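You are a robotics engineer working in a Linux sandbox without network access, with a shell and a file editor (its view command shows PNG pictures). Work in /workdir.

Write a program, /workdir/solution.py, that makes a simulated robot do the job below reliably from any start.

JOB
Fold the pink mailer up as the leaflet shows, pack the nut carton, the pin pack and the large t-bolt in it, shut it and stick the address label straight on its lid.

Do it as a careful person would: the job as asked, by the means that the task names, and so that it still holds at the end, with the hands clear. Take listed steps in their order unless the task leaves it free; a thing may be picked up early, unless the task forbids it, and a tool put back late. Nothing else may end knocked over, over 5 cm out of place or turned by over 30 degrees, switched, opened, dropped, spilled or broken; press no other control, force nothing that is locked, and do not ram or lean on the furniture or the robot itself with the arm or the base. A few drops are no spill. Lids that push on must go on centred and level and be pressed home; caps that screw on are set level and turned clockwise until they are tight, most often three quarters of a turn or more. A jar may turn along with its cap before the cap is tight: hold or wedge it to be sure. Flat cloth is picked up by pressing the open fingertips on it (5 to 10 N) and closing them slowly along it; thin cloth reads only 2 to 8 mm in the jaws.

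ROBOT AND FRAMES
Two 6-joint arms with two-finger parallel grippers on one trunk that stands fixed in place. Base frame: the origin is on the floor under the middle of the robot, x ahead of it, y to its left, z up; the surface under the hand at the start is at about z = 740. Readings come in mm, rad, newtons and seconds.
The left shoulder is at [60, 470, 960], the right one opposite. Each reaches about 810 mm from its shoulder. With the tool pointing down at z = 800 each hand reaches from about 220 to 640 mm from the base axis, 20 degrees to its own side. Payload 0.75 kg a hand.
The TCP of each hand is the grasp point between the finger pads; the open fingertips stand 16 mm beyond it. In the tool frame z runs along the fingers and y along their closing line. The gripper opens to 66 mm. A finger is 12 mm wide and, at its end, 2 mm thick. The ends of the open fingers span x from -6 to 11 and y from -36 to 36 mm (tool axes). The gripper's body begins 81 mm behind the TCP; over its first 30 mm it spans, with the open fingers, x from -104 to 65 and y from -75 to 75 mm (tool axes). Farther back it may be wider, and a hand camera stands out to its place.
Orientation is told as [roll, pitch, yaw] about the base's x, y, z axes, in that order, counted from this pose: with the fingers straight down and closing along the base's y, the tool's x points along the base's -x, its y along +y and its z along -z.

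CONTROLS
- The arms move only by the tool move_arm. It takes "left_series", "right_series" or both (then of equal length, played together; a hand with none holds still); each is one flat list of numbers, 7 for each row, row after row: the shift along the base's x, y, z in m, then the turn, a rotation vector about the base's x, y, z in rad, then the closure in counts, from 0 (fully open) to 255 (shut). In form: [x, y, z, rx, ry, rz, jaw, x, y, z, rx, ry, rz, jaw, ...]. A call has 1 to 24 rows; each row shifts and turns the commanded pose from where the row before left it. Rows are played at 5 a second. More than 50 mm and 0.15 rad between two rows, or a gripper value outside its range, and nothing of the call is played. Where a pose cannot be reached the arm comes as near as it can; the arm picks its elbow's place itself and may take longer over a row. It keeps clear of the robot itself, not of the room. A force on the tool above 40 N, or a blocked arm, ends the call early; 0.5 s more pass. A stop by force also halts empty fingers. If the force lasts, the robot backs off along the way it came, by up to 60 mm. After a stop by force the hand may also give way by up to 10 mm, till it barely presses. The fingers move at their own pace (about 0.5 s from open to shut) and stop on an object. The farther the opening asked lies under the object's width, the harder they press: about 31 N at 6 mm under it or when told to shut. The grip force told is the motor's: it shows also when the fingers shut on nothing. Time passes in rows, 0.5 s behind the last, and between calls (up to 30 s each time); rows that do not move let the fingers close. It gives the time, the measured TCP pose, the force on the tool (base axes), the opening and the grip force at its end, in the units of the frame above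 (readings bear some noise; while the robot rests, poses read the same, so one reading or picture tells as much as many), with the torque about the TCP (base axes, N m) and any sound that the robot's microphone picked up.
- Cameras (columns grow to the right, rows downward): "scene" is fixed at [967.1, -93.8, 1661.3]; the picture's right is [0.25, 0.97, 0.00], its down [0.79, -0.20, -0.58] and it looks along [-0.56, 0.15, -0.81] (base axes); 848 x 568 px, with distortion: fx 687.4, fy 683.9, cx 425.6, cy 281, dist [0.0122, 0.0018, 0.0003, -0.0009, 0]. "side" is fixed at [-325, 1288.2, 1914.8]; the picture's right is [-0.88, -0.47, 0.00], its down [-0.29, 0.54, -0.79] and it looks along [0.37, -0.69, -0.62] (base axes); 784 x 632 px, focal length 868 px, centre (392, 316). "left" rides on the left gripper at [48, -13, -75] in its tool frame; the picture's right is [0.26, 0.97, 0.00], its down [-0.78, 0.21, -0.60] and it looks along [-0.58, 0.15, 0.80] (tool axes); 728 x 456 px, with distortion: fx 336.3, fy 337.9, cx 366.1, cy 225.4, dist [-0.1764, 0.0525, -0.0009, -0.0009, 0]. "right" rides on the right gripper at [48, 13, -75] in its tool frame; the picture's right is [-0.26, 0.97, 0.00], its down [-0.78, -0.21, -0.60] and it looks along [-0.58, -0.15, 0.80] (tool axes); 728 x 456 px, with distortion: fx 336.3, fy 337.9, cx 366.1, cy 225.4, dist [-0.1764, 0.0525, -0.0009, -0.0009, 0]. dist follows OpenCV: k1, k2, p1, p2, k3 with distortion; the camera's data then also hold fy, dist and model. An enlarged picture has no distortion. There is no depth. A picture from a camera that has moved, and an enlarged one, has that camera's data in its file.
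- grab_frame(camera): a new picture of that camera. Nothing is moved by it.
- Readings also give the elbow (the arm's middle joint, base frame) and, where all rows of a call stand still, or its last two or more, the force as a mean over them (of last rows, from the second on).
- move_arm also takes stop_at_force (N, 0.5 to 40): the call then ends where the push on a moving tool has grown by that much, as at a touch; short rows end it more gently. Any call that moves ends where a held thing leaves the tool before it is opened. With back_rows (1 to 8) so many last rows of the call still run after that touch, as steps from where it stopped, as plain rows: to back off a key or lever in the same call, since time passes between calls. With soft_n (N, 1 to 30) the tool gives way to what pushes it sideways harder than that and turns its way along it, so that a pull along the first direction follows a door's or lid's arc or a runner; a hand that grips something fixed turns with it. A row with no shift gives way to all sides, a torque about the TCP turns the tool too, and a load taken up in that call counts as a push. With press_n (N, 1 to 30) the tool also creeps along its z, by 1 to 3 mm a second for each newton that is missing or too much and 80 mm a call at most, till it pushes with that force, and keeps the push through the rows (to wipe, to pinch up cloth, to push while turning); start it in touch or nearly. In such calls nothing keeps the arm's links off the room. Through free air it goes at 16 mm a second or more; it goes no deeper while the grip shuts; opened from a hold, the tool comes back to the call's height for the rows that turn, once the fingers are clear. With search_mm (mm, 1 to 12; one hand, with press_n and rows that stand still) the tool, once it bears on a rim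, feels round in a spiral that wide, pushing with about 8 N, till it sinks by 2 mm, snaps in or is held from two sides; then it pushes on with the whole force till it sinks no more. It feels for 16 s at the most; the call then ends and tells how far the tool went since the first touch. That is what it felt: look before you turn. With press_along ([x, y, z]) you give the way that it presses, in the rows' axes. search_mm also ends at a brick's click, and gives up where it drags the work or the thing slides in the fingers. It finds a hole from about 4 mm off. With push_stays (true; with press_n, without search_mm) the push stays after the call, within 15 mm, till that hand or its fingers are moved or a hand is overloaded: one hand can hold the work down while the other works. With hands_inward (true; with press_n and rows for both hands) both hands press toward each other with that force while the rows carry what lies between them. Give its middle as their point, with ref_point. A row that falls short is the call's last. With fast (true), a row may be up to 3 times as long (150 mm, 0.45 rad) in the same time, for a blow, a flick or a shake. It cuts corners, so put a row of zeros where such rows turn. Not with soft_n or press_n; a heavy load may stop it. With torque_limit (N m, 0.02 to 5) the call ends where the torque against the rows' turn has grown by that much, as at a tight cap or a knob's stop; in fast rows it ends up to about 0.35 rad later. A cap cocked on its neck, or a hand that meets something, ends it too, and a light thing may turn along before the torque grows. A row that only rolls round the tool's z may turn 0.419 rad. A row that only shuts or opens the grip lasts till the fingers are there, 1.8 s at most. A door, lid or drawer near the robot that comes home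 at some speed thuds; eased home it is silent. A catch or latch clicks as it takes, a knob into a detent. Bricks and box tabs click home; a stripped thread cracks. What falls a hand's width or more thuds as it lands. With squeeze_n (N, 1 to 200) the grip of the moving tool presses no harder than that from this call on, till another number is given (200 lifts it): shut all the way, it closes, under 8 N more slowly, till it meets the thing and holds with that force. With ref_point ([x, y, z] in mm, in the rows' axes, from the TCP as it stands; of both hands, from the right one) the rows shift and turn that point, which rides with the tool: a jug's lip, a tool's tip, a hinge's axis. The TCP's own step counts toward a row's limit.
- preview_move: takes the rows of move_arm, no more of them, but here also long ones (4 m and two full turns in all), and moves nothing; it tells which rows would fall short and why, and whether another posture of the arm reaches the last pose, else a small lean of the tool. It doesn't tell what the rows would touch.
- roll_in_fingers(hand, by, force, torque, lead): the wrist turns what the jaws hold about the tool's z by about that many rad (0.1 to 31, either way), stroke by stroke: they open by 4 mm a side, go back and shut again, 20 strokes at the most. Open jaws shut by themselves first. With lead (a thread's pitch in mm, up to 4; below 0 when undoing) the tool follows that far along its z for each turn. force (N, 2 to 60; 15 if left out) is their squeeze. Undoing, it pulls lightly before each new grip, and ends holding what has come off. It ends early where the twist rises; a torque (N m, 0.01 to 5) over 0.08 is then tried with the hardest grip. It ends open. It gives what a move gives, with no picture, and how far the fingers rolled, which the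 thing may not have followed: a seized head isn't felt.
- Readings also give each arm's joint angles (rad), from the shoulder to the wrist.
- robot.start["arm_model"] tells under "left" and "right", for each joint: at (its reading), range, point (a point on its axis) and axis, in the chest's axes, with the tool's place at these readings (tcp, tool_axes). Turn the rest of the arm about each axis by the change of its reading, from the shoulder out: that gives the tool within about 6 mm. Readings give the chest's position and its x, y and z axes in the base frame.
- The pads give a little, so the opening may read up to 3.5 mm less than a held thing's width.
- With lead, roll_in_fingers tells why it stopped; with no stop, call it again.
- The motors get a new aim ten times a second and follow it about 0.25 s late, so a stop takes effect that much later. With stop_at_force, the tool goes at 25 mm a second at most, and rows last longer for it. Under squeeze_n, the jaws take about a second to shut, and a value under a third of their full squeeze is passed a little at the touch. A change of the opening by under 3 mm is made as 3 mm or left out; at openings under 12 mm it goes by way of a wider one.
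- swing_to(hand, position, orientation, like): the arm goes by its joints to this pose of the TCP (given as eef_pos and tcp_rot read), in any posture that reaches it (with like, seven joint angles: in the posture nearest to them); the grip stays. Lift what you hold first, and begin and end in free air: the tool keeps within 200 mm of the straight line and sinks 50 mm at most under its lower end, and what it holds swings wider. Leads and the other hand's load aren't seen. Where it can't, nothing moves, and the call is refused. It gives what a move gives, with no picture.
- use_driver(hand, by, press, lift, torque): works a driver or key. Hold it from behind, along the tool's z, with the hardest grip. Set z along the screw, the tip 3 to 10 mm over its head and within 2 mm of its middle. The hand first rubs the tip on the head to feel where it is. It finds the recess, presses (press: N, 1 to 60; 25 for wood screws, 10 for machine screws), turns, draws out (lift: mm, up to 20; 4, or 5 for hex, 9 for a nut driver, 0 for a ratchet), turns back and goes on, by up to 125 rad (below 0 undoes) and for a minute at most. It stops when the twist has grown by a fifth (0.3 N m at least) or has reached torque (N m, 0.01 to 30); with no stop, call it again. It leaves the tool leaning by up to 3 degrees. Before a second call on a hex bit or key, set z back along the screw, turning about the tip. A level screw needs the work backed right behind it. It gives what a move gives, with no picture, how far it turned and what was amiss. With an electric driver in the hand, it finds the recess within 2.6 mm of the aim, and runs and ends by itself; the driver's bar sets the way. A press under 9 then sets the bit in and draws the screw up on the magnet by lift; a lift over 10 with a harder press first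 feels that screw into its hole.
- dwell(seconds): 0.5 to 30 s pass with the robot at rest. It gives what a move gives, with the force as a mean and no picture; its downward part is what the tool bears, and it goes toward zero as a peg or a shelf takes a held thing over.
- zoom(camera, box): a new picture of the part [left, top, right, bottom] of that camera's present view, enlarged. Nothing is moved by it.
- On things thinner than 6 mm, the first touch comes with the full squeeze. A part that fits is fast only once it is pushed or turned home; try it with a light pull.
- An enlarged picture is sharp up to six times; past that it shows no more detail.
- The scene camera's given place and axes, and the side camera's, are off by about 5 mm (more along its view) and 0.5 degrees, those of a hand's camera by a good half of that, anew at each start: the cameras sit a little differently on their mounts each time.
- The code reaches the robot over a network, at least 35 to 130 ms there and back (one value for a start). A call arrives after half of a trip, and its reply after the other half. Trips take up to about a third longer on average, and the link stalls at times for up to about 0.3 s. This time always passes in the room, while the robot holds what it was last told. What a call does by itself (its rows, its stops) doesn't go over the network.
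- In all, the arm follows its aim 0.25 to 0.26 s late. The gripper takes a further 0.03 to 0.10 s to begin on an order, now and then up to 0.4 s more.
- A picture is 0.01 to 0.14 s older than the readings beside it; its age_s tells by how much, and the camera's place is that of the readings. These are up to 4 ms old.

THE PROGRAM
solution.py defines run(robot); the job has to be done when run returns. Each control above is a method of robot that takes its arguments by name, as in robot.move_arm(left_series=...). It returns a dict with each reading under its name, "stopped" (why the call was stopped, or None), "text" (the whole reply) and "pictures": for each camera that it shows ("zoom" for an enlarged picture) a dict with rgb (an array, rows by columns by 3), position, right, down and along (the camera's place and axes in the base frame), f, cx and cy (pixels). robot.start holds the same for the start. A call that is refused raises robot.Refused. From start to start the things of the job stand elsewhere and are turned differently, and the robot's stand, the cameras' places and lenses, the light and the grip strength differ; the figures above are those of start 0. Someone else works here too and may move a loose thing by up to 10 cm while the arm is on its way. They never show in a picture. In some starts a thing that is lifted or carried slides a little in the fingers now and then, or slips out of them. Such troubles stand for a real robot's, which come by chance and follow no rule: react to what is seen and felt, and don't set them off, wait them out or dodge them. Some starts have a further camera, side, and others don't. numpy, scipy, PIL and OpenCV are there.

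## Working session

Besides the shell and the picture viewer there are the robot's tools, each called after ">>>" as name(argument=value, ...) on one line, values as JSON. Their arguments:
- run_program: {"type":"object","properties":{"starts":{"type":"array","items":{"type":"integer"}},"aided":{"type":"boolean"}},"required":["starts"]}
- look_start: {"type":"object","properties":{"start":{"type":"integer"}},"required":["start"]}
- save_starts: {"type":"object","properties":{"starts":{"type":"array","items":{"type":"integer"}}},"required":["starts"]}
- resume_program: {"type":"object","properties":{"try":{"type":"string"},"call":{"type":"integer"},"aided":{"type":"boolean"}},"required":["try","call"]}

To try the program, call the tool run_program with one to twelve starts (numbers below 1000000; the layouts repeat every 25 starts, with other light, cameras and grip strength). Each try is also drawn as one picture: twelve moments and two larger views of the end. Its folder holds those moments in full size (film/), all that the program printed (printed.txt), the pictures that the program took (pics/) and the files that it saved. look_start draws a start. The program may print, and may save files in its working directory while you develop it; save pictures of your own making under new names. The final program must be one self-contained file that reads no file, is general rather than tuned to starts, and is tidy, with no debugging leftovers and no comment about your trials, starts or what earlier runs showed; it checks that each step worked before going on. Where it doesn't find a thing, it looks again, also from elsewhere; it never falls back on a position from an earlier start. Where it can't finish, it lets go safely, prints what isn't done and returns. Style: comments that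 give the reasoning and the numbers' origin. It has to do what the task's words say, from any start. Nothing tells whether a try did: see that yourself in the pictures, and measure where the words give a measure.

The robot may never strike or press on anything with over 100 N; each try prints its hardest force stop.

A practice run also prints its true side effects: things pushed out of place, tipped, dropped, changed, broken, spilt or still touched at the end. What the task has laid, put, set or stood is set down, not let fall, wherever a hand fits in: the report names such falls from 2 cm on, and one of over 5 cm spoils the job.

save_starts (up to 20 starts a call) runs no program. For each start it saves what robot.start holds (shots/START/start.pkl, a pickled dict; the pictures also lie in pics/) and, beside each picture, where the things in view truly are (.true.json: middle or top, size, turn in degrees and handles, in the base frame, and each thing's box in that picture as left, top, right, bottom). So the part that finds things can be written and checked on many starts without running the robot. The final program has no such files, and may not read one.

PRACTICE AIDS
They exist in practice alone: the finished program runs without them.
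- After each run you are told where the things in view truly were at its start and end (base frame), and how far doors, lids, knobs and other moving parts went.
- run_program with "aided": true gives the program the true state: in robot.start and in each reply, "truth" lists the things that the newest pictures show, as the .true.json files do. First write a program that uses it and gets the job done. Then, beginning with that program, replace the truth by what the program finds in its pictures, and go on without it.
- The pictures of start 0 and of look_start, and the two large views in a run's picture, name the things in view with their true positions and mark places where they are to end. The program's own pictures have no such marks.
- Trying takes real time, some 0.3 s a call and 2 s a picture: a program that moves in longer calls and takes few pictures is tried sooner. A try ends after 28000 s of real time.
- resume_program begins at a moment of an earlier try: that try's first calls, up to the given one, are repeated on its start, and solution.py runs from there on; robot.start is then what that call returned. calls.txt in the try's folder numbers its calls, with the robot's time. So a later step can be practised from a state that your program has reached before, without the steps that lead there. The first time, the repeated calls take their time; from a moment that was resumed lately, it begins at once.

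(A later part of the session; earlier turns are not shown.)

```bash
cd /workdir; cat src/a_geom.py src/b_rig.py
```

```text
import copy
import re

import cv2
import numpy as np
from scipy.optimize import least_squares, minimize
from scipy.spatial.distance import cdist
from scipy.spatial.transform import Rotation

# ---------------------------------------------------------------------------------------------
# Geometry. Lengths are in mm and angles in rad. A pose is a pair (point, 3 x 3 matrix of axes).
# ---------------------------------------------------------------------------------------------
TABLE = 740.0
UP = np.array([0.0, 0.0, 1.0])
DOWN_TOOL = np.diag([-1.0, 1.0, -1.0])
SIDE = {'left': 1, 'right': -1}
rad = np.radians


def vec(*x):
    return np.array(x, float)


def unit(v):
    return np.asarray(v, float) / np.linalg.norm(v)


def turn(w):
    return cv2.Rodrigues(np.asarray(w, float))[0]


def turn_of(axes):
    return Rotation.from_matrix(axes).as_rotvec()


def about_x(a):
    c, s = np.cos(a), np.sin(a)
    return np.array([[1, 0, 0], [0, c, -s], [0, s, c]])


def about_y(a):
    c, s = np.cos(a), np.sin(a)
    return np.array([[c, 0, s], [0, 1, 0], [-s, 0, c]])


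def about_z(a):
    c, s = np.cos(a), np.sin(a)
    return np.array([[c, -s, 0], [s, c, 0], [0, 0, 1]])


def tool_axes(along, closing):
    """Axes of a tool whose fingers point `along` and close as nearly along `closing` as they can."""
    z = unit(along)
    y = unit(np.asarray(closing, float) - z * np.dot(closing, z))
    return np.column_stack([np.cross(y, z), y, z])


def wrap(a):
    return (a + np.pi) % (2 * np.pi) - np.pi


# Link lengths and joint ranges are those of robot.start["arm_model"], without its idle third joint.
UPPER_ARM, ELBOW_SET, FOREARM, HAND = 300.0, 60.0, 300.0, 199.7
TIP = vec(5.5, 0, 16.3)
# The robot does not lead its wrist through the straight position, so the wrist stays bent one way.
JOINT_MIN = vec(-3.054, -1.815, 0.33, -3.054, 0.14, -3.054)
JOINT_MAX = vec(3.054, 1.222, 3.107, 3.054, 2.199, 3.054)


def shoulder(hand):
    return vec(60, 470 * SIDE[hand], 960)


def chain(hand, q):
    """Elbow, wrist, TCP, tool axes and Jacobian at the joint angles q."""
    g = -SIDE[hand]
    a0 = about_z(g * q[0])
    a1 = a0 @ about_y(q[1])
    a2 = a1 @ about_y(q[2])
    a3 = a2 @ about_z(g * q[3])
    a4 = a3 @ about_y(q[4])
    a5 = a4 @ about_z(g * q[5])
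    root = shoulder(hand)
    elbow = root + a1 @ vec(ELBOW_SET, 0, UPPER_ARM)
    wrist = elbow + a2[:, 2] * FOREARM
    tcp = wrist + a5[:, 2] * HAND
    spin = np.array([g * UP, a1[:, 1], a2[:, 1], g * a3[:, 2], a4[:, 1], g * a5[:, 2]])
    lever = tcp - np.array([root, root, elbow, wrist, wrist, wrist])
    return elbow, wrist, tcp, a5, np.vstack([np.cross(spin, lever).T, spin.T])


def forward(hand, q):
    return chain(hand, q)[2:4]


def inverse(hand, tcp, axes, near=None):
    """Joint angles with the elbow up, or None out of reach. The rolls go on from the angles `near`."""
    g = -SIDE[hand]
    d = tcp - axes[:, 2] * HAND - shoulder(hand)
    upper, set_angle = np.hypot(ELBOW_SET, UPPER_ARM), np.arctan2(ELBOW_SET, UPPER_ARM)
    c = (d @ d - upper ** 2 - FOREARM ** 2) / (2 * upper * FOREARM)
    if abs(c) > 1:
        return None
    bend, bearing = np.arccos(c), np.arctan2(d[1], d[0])
    q1 = (np.arctan2(np.hypot(d[0], d[1]), d[2]) - set_angle
          - np.arctan2(FOREARM * np.sin(bend), upper + FOREARM * np.cos(bend)))
    q2 = bend + set_angle
    m = (about_z(bearing) @ about_y(q1 + q2)).T @ axes
    q = vec(g * bearing, q1, q2, g * np.arctan2(m[1, 2], m[0, 2]),
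            np.arccos(np.clip(m[2, 2], -1, 1)), g * np.arctan2(m[2, 1], -m[2, 0]))
    if near is not None:
        q[3:] = near[3:] + wrap(q[3:] - near[3:])
    return q


class Camera:
    """A picture with the place, axes (as columns: right, down, along) and lens of its camera."""

    def __init__(self, picture, place=None, axes=None):
        self.picture = picture
        self.rgb = picture['rgb']
        self.place = np.array(picture['position'], float) if place is None else place
        self.axes = np.column_stack([picture[k] for k in ('right', 'down', 'along')]) if axes is None else axes
        self.focal = vec(picture['f'], picture.get('fy', picture['f']))
        self.centre = vec(picture['cx'], picture['cy'])
        self.dist = np.array(picture.get('dist', np.zeros(5)), float)
        self.matrix = np.vstack([np.column_stack([np.diag(self.focal), self.centre]), UP])

    def at(self, place, axes):
        return Camera(self.picture, place, axes)

    def nudged(self, x):
        return self.at(self.place + x[:3], turn(x[3:6]) @ self.axes)

    def plain(self):
        """The same view without the distortion of the lens."""
        if not self.dist.any():
            return self
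        picture = dict(self.picture, rgb=cv2.undistort(self.rgb, self.matrix, self.dist), dist=np.zeros(5))
        return Camera(picture, self.place, self.axes)

    def project(self, points):
        p = (np.asarray(points, float) - self.place) @ self.axes
        depth = np.maximum(p[..., 2], 1e-3)
        x, y = p[..., 0] / depth, p[..., 1] / depth
        k1, k2, p1, p2, k3 = self.dist
        r2 = x * x + y * y
        k = 1 + r2 * (k1 + r2 * (k2 + r2 * k3))
        bent = np.stack([x * k + 2 * p1 * x * y + p2 * (r2 + 2 * x * x),
                         y * k + p1 * (r2 + 2 * y * y) + 2 * p2 * x * y], -1)
        return bent * self.focal + self.centre

    def shows(self, points, margin=4):
        p = (np.asarray(points, float) - self.place) @ self.axes
        px = self.project(points)
        size = vec(self.rgb.shape[1], self.rgb.shape[0])
        # Beyond 60 degrees off the axis the lens formula no longer holds.
        return ((p[..., 2] > 20) & (np.hypot(p[..., 0], p[..., 1]) < 1.75 * p[..., 2])
                & (px >= margin).all(-1) & (px < size - 1 - margin).all(-1))

    def rays(self, pixels):
        stop = (cv2.TERM_CRITERIA_COUNT, 20, 0)
        xy = cv2.undistortPointsIter(np.asarray(pixels, float).reshape(-1, 1, 2), self.matrix, self.dist, None, None, stop)
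        return np.column_stack([xy[:, 0], np.ones(len(xy))]) @ self.axes.T

    def on_level(self, pixels, z):
        rays = self.rays(pixels)
        return self.place + rays * ((z - self.place[2]) / rays[:, 2])[:, None]


def sample(image, pixels):
    """Values of a float image at an (n, m, 2) array of pixel places; NaN outside."""
    p = np.clip(pixels, -9, 9999).astype(np.float32)
    return cv2.remap(image, p[..., 0], p[..., 1], cv2.INTER_LINEAR,
                     borderMode=cv2.BORDER_CONSTANT, borderValue=(np.nan,) * 4)


# ---------------------------------------------------------------------------------------------
# The arms. All poses from here on are true poses of the point between the fingertips.
# ---------------------------------------------------------------------------------------------
class Trouble(Exception):
    """A step cannot be done or did not work."""


PLAY = vec(4, 13, 11, 2, 4, 4) / 1000
STIFFNESS = vec(82, 235, 275, 50, 125, 12) * 1000
OPEN, SHUT = 0, 255
NO_LOAD = np.zeros((0, 3))


def jaw_for(opening):
    return float(np.clip(255 * (1 - opening / 66), 0, 255))


class Way:
    """A waypoint: fingertip place, tool axes, jaw order, and the force and the torque about that
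    place (N mm) that the hand is to exert."""

    def __init__(self, tip=None, axes=None, jaw=None, push=(0, 0, 0), twist=(0, 0, 0)):
        self.tip, self.axes, self.jaw = tip, axes, jaw
        self.push, self.twist = vec(*push), vec(*twist)


class Arm:
    def __init__(self, hand, reply):
        self.hand = hand
        self.offsets, self.shift, self.mount = np.zeros(6), np.zeros(3), np.zeros(6)
        self.play, self.eye, self.load = PLAY.copy(), None, NO_LOAD
        self.read(reply)
        self.aim = self.q.copy()
        self.drag = np.zeros(6)
        self.goal = Way(*self.pose(), OPEN)
        self.lookout = self.end = self.q

    def read(self, reply):
        hand = self.hand
        self.tcp = np.array(reply[hand + '_eef_pos'], float)
        self.tcp_axes = Rotation.from_euler('xyz', reply[hand + '_tcp_rot']).as_matrix() @ DOWN_TOOL
        self.q = np.delete(np.array(reply[hand + '_joint angles'], float), 2)
        self.opening = reply[hand + '_opening']
        self.force = np.array(reply.get(hand + '_mean force', reply[hand + '_contact_force']), float)
        self.torque = np.array(reply[hand + '_torque'], float)

    def pose(self, q=None):
        tcp, axes = forward(self.hand, (self.q if q is None else q) + self.offsets)
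        return tcp + self.shift + axes @ TIP, axes

    def joints_for(self, tip, axes, near=None):
        q = inverse(self.hand, tip - self.shift - axes @ TIP, axes, near)
        return None if q is None else q - self.offsets

    def true_camera(self, camera, state=None):
        q, tcp, tcp_axes = state or (self.q, self.tcp, self.tcp_axes)
        tip, axes = self.pose(q)
        seat = tcp_axes.T @ (camera.place - tcp) - TIP + self.mount[:3]
        return camera.at(tip + axes @ seat, axes @ turn(self.mount[3:]) @ tcp_axes.T @ camera.axes)

    def rows(self, ways):
        """Rows of move_arm that lead through the waypoints, one each."""
        rows, at = [], self.q.copy()
        for way in ways:
            q = self.joints_for(way.tip, way.axes, at)
            if q is None or (q < JOINT_MIN).any() or (q > JOINT_MAX).any():
                raise Trouble(f'the {self.hand} hand does not reach {np.round(way.tip)}')
            self.drag = np.clip(self.drag + (q - at) / 0.002, -1, 1)
            at = q
            wrench = np.r_[way.push, way.twist + np.cross(way.axes @ TIP, way.push)]
            load = chain(self.hand, q)[4].T @ wrench / STIFFNESS
            aim = q + self.drag * self.play + load
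            (p0, a0), (p1, a1) = forward(self.hand, self.aim), forward(self.hand, aim)
            rows.append(np.r_[(p1 - p0) / 1000, turn_of(a1 @ a0.T), way.jaw])
            self.aim, self.end = aim, q
        return np.array(rows)

    def stop(self):
        """After a stop the robot aims at where it is."""
        self.aim, self.drag, self.goal = self.q.copy(), np.zeros(6), Way(*self.pose(), self.goal.jaw)

    def learn_aim(self):
        seen = self.q + self.drag * self.play
        self.aim += 0.6 * (np.abs(self.drag) > 0.99) * (seen - self.aim)


def between(a, b, t):
    return Way(a.tip + (b.tip - a.tip) * t, turn(turn_of(b.axes @ a.axes.T) * t) @ a.axes, b.jaw,
               a.push + (b.push - a.push) * t, a.twist + (b.twist - a.twist) * t)


class Rig:
    real = True

    def __init__(self, robot):
        self.robot = robot
        self.arms = {hand: Arm(hand, robot.start) for hand in SIDE}
        self.room, self.clicks, self.cost = Room({}), 0, 0.0

    def __getitem__(self, hand):
        return self.arms[hand]

    def take(self, reply):
        for arm in self.arms.values():
            arm.read(reply)
        self.clicks += sum(line.count('click') for line in reply['text'].splitlines() if line.startswith('heard'))
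        return reply

    def move(self, paths, step=25.0, free=True, rest=0, **options):
        paths = {h: list(p) if isinstance(p, (list, tuple)) else [p] for h, p in paths.items()}
        dense = {h: [] for h in paths}
        last = {h: self[h].goal for h in paths}
        for i in range(max(map(len, paths.values()))):
            ends, count = {}, 1
            for h, path in paths.items():
                a, b = last[h], path[min(i, len(path) - 1)]
                ends[h] = b = Way(a.tip if b.tip is None else np.asarray(b.tip, float),
                                  a.axes if b.axes is None else b.axes, a.jaw if b.jaw is None else b.jaw,
                                  b.push, b.twist)
                count = max(count, np.linalg.norm(b.tip - a.tip) / step,
                            np.linalg.norm(turn_of(b.axes @ a.axes.T)) / min(0.135, step / 120))
            count = int(np.ceil(count - 1e-6))
            for h in paths:
                dense[h] += [between(last[h], ends[h], (k + 1) / count) for k in range(count)]
            last = ends
        dense = {h: ways + ways[-1:] * rest for h, ways in dense.items()}
        while dense:
            done = self.play({h: self[h].rows(ways) for h, ways in dense.items()}, options)
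            dense = {h: ways[done:] for h, ways in dense.items() if ways[done:]}
        for h in paths:
            self[h].goal = last[h]
            if free:
                self[h].learn_aim()

    def play(self, rows, options):
        """Plays the rows and tells how many of them are done."""
        # A row may hold 50 mm and 0.15 rad; the allowance for friction can push one over that.
        parts = np.ceil(np.max([np.maximum(np.linalg.norm(r[:, :3], axis=1) / 0.049, np.linalg.norm(r[:, 3:6], axis=1) / 0.149)
                                for r in rows.values()], 0)).clip(1).astype(int)
        for r in rows.values():
            r[:, :6] /= parts[:, None]
        rows, count = {h: r.repeat(parts, 0) for h, r in rows.items()}, parts.sum()
        for i in range(0, count, 24):
            series = {h + '_series': np.concatenate(r[i:i + 24]).tolist() for h, r in rows.items()}
            reply = self.take(self.robot.move_arm(**series, **options))
            failure = reply['stopped'] or ('out of reach' in reply['text'] and 'a row fell short')
            if failure:
                for h in rows:
                    self[h].stop()
                # The robot takes card that gives way between the fingers for a thing that is lost.
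                lost = re.search(r'row (\d+).*held thing left', failure)
                if lost and not any(len(self[h].load) for h in rows):
                    return np.searchsorted(parts.cumsum(), i + int(lost[1]) - 1, 'right')
                raise Trouble(f'a move was stopped: {failure}')
        return len(parts)

    def wait(self, seconds):
        self.take(self.robot.dwell(seconds=seconds))

    def check(self, condition, complaint):
        if not condition:
            raise Trouble(complaint)

    def settle(self, hands, within=1.0, tries=3):
        for _ in range(tries):
            off = [h for h in hands if np.linalg.norm(self[h].pose()[0] - self[h].goal.tip) > within]
            if not off:
                return
            self.move({h: Way() for h in off}, rest=1)

    def look(self, name):
        camera = Camera(self.robot.grab_frame(camera=name)['pictures'][name])
        if name not in SIDE:
            return camera
        arm = self[name]
        arm.eye = camera.at(arm.tcp_axes.T @ (camera.place - arm.tcp), arm.tcp_axes.T @ camera.axes)
        return arm.true_camera(camera)

    def look_at(self, hand, points):
        """A picture from a hand that is enlarged to hold just the points."""
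        arm = self[hand]
        if arm.eye is None:
            self.look(hand)
        camera = arm.true_camera(arm.eye.at(arm.tcp + arm.tcp_axes @ arm.eye.place, arm.tcp_axes @ arm.eye.axes))
        size = vec(*camera.rgb.shape[1::-1])
        pixels = camera.project(points[camera.shows(points, -150)]).clip(0, size)
        low, high = (pixels.min(0), pixels.max(0)) if len(pixels) else (0 * size, size)
        extent = size * np.clip(((high - low + 16) / size).max(), 1 / 6, 1)
        corner = np.clip((low + high - extent) / 2, 0, size - extent)
        box = [int(x) for x in np.r_[corner, corner + extent]]
        return arm.true_camera(Camera(self.robot.zoom(camera=hand, box=box)['pictures']['zoom']))


class Rehearsal(Rig):
    """A rig that only pretends to move, to find out whether a step can be done and at what cost."""
    real = False

    def __init__(self, rig, frame):
        self.arms = {hand: copy.copy(arm) for hand, arm in rig.arms.items()}
        self.room, self.clicks, self.cost = rig.room, 0, 0.0
        set_lookouts(self, frame)
        for arm in self.arms.values():
            arm.q = arm.lookout
            arm.stop()

    def play(self, rows, options):
        for hand in rows:
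            self[hand].q = self[hand].end
        self.clicks += 2
        return len(rows[hand])

    def settle(self, *arguments):
        pass

    wait = check = settle
```

```bash
cd /workdir; cat src/d_mailer.py src/e_plan.py
```

```text
# ---------------------------------------------------------------------------------------------
# The mailer as a tree of flat panels, measured on pictures of the blank. u points from the middle
# of the base to the lid, v to the left. An angle is 0 where a panel lies flat with its parent.
# ---------------------------------------------------------------------------------------------
def mirrored(half):
    return half + [(u, -v) for u, v in half[::-1]]


def make_panels():
    """name: (parent, point on the crease, direction from the crease outward, outline)"""
    panels = {
        'base': (None, (0, 0), (1, 0), mirrored([(-53.5, 85.5), (53.5, 85.5)])),
        'front': ('base', (-53.5, 0), (-1, 0), mirrored([(-101.3, 0.1), (-104.4, 7.4), (-111.8, 10.5), (-111.8, 83.7),
                                                         (-53.5, 83.7)])),
        'back': ('base', (53.5, 0), (1, 0), mirrored([(53.5, 83.7), (111.5, 83.7)])),
        'lid': ('back', (111.5, 0), (1, 0), mirrored([(111.5, 77.5), (215.5, 77.5)])),
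        'flap': ('lid', (215.5, 0), (1, 0), mirrored([(215.5, 73.5), (246.5, 73.5), (255, 71.8), (262, 67),
                                                      (266.8, 60), (268.5, 51.5)]))}
    ear = [(56, 83.7), (56, 128.7), (60, 132.7), (94.5, 132.7), (108.8, 107), (110, 83.7)]
    for side, s in SIDE.items():
        for name, parent, u, v, outline in (
                ('front ear', 'front', -78, 83.7, [(-u, v) for u, v in ear]),
                ('back ear', 'back', 78, 83.7, ear),
                ('outer', 'base', 0, 85.5, [(-54.7, 85.5), (-54.7, 143), (54.7, 143), (54.7, 85.5)]),
                ('top', side + ' outer', 0, 143, [(-52, 143), (-51.5, 148), (51.5, 148), (52, 143)]),
                ('inner', side + ' top', 0, 148, [(-51.5, 148), (-48.3, 204.8), (48.3, 204.8), (51.5, 148)]),
                ('wing', 'lid', 175, 77.5, [(113, 77.5), (113.5, 80), (116.5, 92), (124, 103.5), (134, 113),
                                            (145, 120.5), (157, 127.3), (193.7, 127.3), (211.5, 77.5)])):
            panels[f'{side} {name}'] = (parent, (u, s * v), (0, s), [(u, s * v) for u, v in outline])
    return panels


PANELS = make_panels()


def family(name):
    """A panel and all that hang on it."""
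    return [name] + [kin for child, panel in PANELS.items() if panel[0] == name for kin in family(child)]


def along_lines(corners, step, closed=True):
    corners = np.asarray(corners, float)
    ends = zip(corners, np.roll(corners, -1, 0) if closed else corners[1:])
    return np.vstack([np.linspace(a, b, int(np.linalg.norm(b - a) / step) + 1, endpoint=False) for a, b in ends])


def flat(points):
    """Places (u, v) on the blank as points in the middle of the card's thickness."""
    points = np.asarray(points, float)
    return np.concatenate([points, np.full(points.shape[:-1] + (1,), CARD / 2)], -1)


def inside(outline, step, margin):
    """A grid of places that lie within an outline by the margin at least."""
    outline = np.array(outline, np.float32)
    low, high = outline.min(0) + margin, outline.max(0) - margin
    us, vs = (np.linspace(a, b, max(int((b - a) / step), 0) + 2) for a, b in zip(low, high))
    return np.reshape([(u, v) for u in us for v in vs if cv2.pointPolygonTest(outline, (u, v), True) > margin - 0.1], (-1, 2))


RIMS = {name: flat(np.vstack([along_lines(panel[3], 12), inside(panel[3], 22, 17)])) for name, panel in PANELS.items()}


class Mailer:
    def __init__(self, frame, angles=None):
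        self.frame = frame
        self.angles = dict(angles or dict.fromkeys(PANELS, 0.0))
        self.placings = {'base': (frame.axes, frame.origin)}

    def bent(self, changes):
        return Mailer(self.frame, {**self.angles, **changes})

    def placing(self, name):
        """Rotation and shift that take a panel from the flat blank to where it is."""
        if name not in self.placings:
            parent, point, (u, v), _ = PANELS[name]
            axes, origin = self.placing(parent)
            bend, point = turn(vec(v, -u, 0) * rad(self.angles[name])), vec(*point, CARD / 2)
            self.placings[name] = axes @ bend, origin + axes @ (point - bend @ point)
        return self.placings[name]

    def point(self, name, points):
        axes, origin = self.placing(name)
        return origin + np.asarray(points, float) @ axes.T

    def cloud(self, leave_out=()):
        """Points on the rims of the panels, as far as they stand up from the table."""
        points = np.vstack([self.point(name, RIMS[name]) for name in PANELS if name not in leave_out])
        return points[points[:, 2] > TABLE + 5]


# ---------------------------------------------------------------------------------------------
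# Keeping clear. The hand is a set of solids measured on pictures of it, in the tool's x, its y and
# the distance behind the fingertips. Everything else is a cloud of points.
# ---------------------------------------------------------------------------------------------
HAND_BLOCKS = np.array([[(-25, -75, 87), (22, 75, 115)],  # rail
                        [(20, -25, 87), (64, 25, 110)],  # camera
                        [(-116, -23, 104), (-25, 23, 155)],  # bracket opposite the camera
                        [(-38, -36, 115), (36, 36, 245)]], float)  # wrist
FOREARM_RADIUS = 38.0
# The plate that the arms stand on overhangs the table up to x = 170; their feet taper upward from it.
PLATE = np.array([(x, y, z) for x, z in ((170, 775), (170, 803), (170, 833), (140, 833), (105, 833), (70, 833))
                  for y in range(-590, 591, 20)]
                 + [(60 + r * np.cos(a), y + r * np.sin(a), z) for r, z in ((85, 865), (70, 900), (55, 935))
                    for a in np.linspace(-1.6, 1.6, 11) for y in (-470, 470)], float)


# The robot refuses poses that it believes to touch the plate. Its belief, as preview_move tells it, is
# met within 4 mm by these balls (x, y, z from the fingertips, radius) on the hand as the motors read it.
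HAND_BALLS = np.array([(x, s * y, -depth, r) for s in (-1, 1) for x, y, depth, r in (
    (-3, 31, 11, 18), (-4, 38, 41, 26), (-4, 38, 70, 39), (-4, 54, 99, 31), (-75, 0, 141, 51), (38, 11, 105, 29))], float)


def believed_gap(hand, q):
    tcp, axes = forward(hand, q)
    balls = tcp + (HAND_BALLS[:, :3] + TIP) @ axes.T
    return (np.hypot((balls[:, 0] - 170).clip(0), (balls[:, 2] - 823).clip(0)) - HAND_BALLS[:, 3]).min()


def finger_size(depth):
    return np.minimum(5.5 + 0.36 * depth, 28), np.minimum(1.5 + 0.45 * depth, 26)


def block_rims(low, high, step):
    (x0, y0, z0), (x1, y1, z1) = low, high
    ring = along_lines([(x0, y0), (x0, y1), (x1, y1), (x1, y0)], step)
    return np.vstack([np.column_stack([ring, np.full(len(ring), z)]) for z in np.linspace(z0, z1, int((z1 - z0) / 35) + 2)])


BODY_POINTS = np.vstack([block_rims(*block, 26) for block in HAND_BLOCKS])


def opening_at(jaw):
    return 66 * (1 - jaw / 255)


def hand_points(way):
    half = opening_at(way.jaw) / 2
    fingers = [(i * finger_size(d)[0], j * (half + finger_size(d)[1]), d)
               for d in (0, 14, 28, 42, 56, 70) for i in (-1, 0, 1) for j in (-1, 1)]
    return way.tip + (np.vstack([fingers, BODY_POINTS]) * (1, 1, -1)) @ way.axes.T


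def finger_solids(way):
    """The corners of a solid round each finger."""
    half = opening_at(way.jaw) / 2
    return [way.tip + np.array([(i * (finger_size(d)[0] + 2), s * (half + y), -d) for d in (-2, 30, 60, 80) for i in (-1, 1)
                                for y in (-2, finger_size(d)[1] + 2)]) @ way.axes.T for s in (-1, 1)]


def hand_gap(way, points):
    """The least distance from the hand to the points; below 0 where one lies inside it."""
    p = (points - way.tip) @ way.axes * (1, 1, -1)
    p = p[(np.abs(p - (-26, 0, 122)) < (140, 125, 175)).all(1)]
    if not len(p):
        return 50.0
    out = np.maximum(HAND_BLOCKS[:, None, 0] - p, p - HAND_BLOCKS[:, None, 1])
    gap = (np.linalg.norm(out.clip(0), axis=2) + out.max(2).clip(max=0)).min()
    wide, thick = finger_size(p[:, 2])
    fingers = np.max([0.94 * (np.abs(p[:, 0]) - wide), -p[:, 2], p[:, 2] - 88,
                      0.91 * (np.abs(p[:, 1]) - opening_at(way.jaw) / 2 - thick)], 0)
    return min(gap, fingers.min(), 50.0)


class Posed:
    """An arm at a waypoint."""

    def __init__(self, arm, way, q):
        self.way, self.q = way, q
        elbow, wrist = chain(arm.hand, q + arm.offsets)[:2]
        self.forearm = np.linspace(wrist, elbow, 9) + arm.shift
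        self.points = hand_points(way)
        self.load = way.tip + arm.load @ way.axes.T

    def gap_to(self, points):
        if not len(points):
            return 50.0
        return min(hand_gap(self.way, points), cdist(self.forearm, points).min() - FOREARM_RADIUS,
                   cdist(self.load, points).min(initial=60) - 4)

    def gap_to_arm(self, other):
        if cdist(self.points[::7], other.points[::7]).min() > 110:
            return 50.0
        return min(self.gap_to(other.points), other.gap_to(self.points),
                   cdist(self.forearm, other.forearm).min() - 2 * FOREARM_RADIUS)


def posed_now(arm):
    return Posed(arm, Way(*arm.pose(), arm.goal.jaw), arm.q)


def lack(have, want):
    """0 where there is as much as wanted, 1 where there is none; it goes on rising from there."""
    return (max(want - have, 0) / want) ** 2


def follow(arm, ways):
    """The arm at each of the waypoints, and a cost for the worst posture; None where it cannot follow."""
    path, cost = [], 0.0
    for way in ways:
        q = arm.joints_for(way.tip, way.axes, path[-1] if path else None)
        if q is None or (spare := np.minimum(q - JOINT_MIN, JOINT_MAX - q) - 0.08).min() < 0:
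            return None
        # A straight wrist or elbow makes the joints race.
        cost = max(cost, 6 * lack(q[4], 0.55) + 6 * lack(q[2] - 0.25, 0.55) + 0.05 * q[3] ** 2 + 0.01 * q[5] ** 2
                   + 9 * lack(believed_gap(arm.hand, q) - 5, 15) + 5 * lack(spare[[0, 1, 3, 5]].min(), 0.3))
        path.append(q)
    return [Posed(arm, way, q) for way, q in zip(ways, path)], cost


class Choice:
    def __init__(self, cost, option, poses):
        self.cost, self.option, self.poses = cost, option, poses


def choices(rig, hand, options, stroke, card=(), others=(), count=1, limit=6.0):
    """The cheapest of the options (cost, option) for a stroke, given as stroke(option) -> waypoints.
    Cost is added for a poor posture and for coming near the table, the things on it, the given
    points of card and the given poses of the other arm."""
    best, arm = [], rig[hand]
    for cost, option in sorted(options, key=lambda o: o[0]):
        if cost >= limit:
            break
        followed = follow(arm, stroke(option))
        if followed is None:
            continue
        poses, posture = followed
        cost += posture
        if cost < limit:
            cost += 8 * lack(min(p.points[36:, 2].min() for p in poses) - TABLE, 15)
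            cost += 8 * lack(min(p.gap_to(rig.room.points) for p in poses), 15)
        if cost < limit and len(card):
            cost += 2 * lack(min(p.gap_to(card) for p in poses), 8)
        if cost < limit and others:
            cost += 8 * lack(min(p.gap_to_arm(o) for p in poses[::-1] for o in others), 25)
        if cost < limit:
            best = sorted(best + [Choice(cost, option, poses)], key=lambda c: c.cost)[:count]
            limit = best[-1].cost if len(best) == count else limit
    return best


def choose(*arguments, **named):
    return next(iter(choices(*arguments, **named)), None)


def best_hand(rig, hands, options, stroke, card, what, others=(), limit=9.0):
    """The hand that does a stroke at the least cost, and how."""
    plans = {hand: choose(rig, hand, options, stroke, card, others, limit=limit) for hand in hands}
    hand = min(hands, key=lambda h: plans[h].cost if plans[h] else np.inf)
    if not plans[hand]:
        raise Trouble(f'the hands cannot get at the {what}')
    rig.cost = max(rig.cost, plans[hand].cost)
    return hand, plans[hand]


def best_pair(rig, hands, firsts, second, what, limit=9.0):
    """The cheapest of: one of the hands, one of its choices firsts(hand), and a choice for the other
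    hand, second(other, poses of the first, limit)."""
    best = None
    for hand, first in sorted(((h, c) for h in hands for c in firsts(h)), key=lambda each: each[1].cost):
        partner = second(other_hand(hand), first.poses, limit - first.cost) if first.cost < limit - 0.2 else None
        if partner:
            best, limit = (hand, first, partner), first.cost + partner.cost
    if best is None:
        raise Trouble(f'the hands cannot get at the {what}')
    rig.cost = max(rig.cost, limit)
    return best


def other_hand(hand):
    return 'left' if hand == 'right' else 'right'


def travel(rig, hand, q, jaw=None, card=()):
    """Goes to the joint angles q through free air: straight in the joints where that is clear, else
    by way of higher places."""
    arm, other = rig[hand], posed_now(rig[other_hand(hand)])
    jaw = arm.goal.jaw if jaw is None else jaw
    start = arm.joints_for(arm.goal.tip, arm.goal.axes, arm.q)
    start = arm.q if start is None else start

    def raised(q, by):
        tip, axes = arm.pose(q)
        for inward in (0.3, 0.7, 1.2):
            up = arm.joints_for(tip + by * (UP + inward * unit((shoulder(hand) - tip) * (0.3, 1, 0))), axes, q)
            if up is not None and (up > JOINT_MIN + 0.05).all() and (up < JOINT_MAX - 0.05).all():
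                return up
        return q

    def poses_on(corners):
        poses = []
        for a, b in zip(corners, corners[1:]):
            (p0, a0), (p1, a1) = arm.pose(a), arm.pose(b)
            count = int(max(np.linalg.norm(p1 - p0) / 30, (np.abs(b - a) * (19, 19, 14, 9, 9, 9)).max())) + 1
            poses += [Posed(arm, Way(*arm.pose(x), jaw), x) for x in np.linspace(a, b, count + 1)[1:]]
        return poses

    def gaps(p):
        return vec(p.points[:, 2].min() - TABLE, p.gap_to(rig.room.points), p.gap_to_arm(other) - 10, p.gap_to(card) + 8,
                   believed_gap(hand, p.q))

    wanted = np.minimum(20, np.minimum(*[gaps(Posed(arm, Way(*arm.pose(x), jaw), x)) for x in (start, q)]) - 2)
    routes = [[], [raised(start, 50), raised(q, 50)], [raised(start, 120), raised(q, 120)],
              [raised(start, 100), arm.lookout, raised(q, 100)], [raised(start, 190), raised(q, 190)]]
    best = None
    for route in routes:
        poses = poses_on([start, *route, q])
        spare = min((gaps(p) - wanted).min() for p in poses)
        if best is None or spare > best[0]:
            best = spare, poses
        if spare >= 0:
            break
    if best[0] < -12:
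        raise Trouble(f'there is no clear way for the {hand} hand')
    rig.move({hand: [p.way for p in best[1]]}, step=48)


def go_home(rig, hand, card=()):
    q = rig[hand].lookout
    if np.abs(q - rig[hand].q).max() > 0.1:
        travel(rig, hand, q, card=card)
    if rig[hand].goal.jaw != OPEN:
        rig.move({hand: Way(jaw=OPEN)}, rest=2)
```

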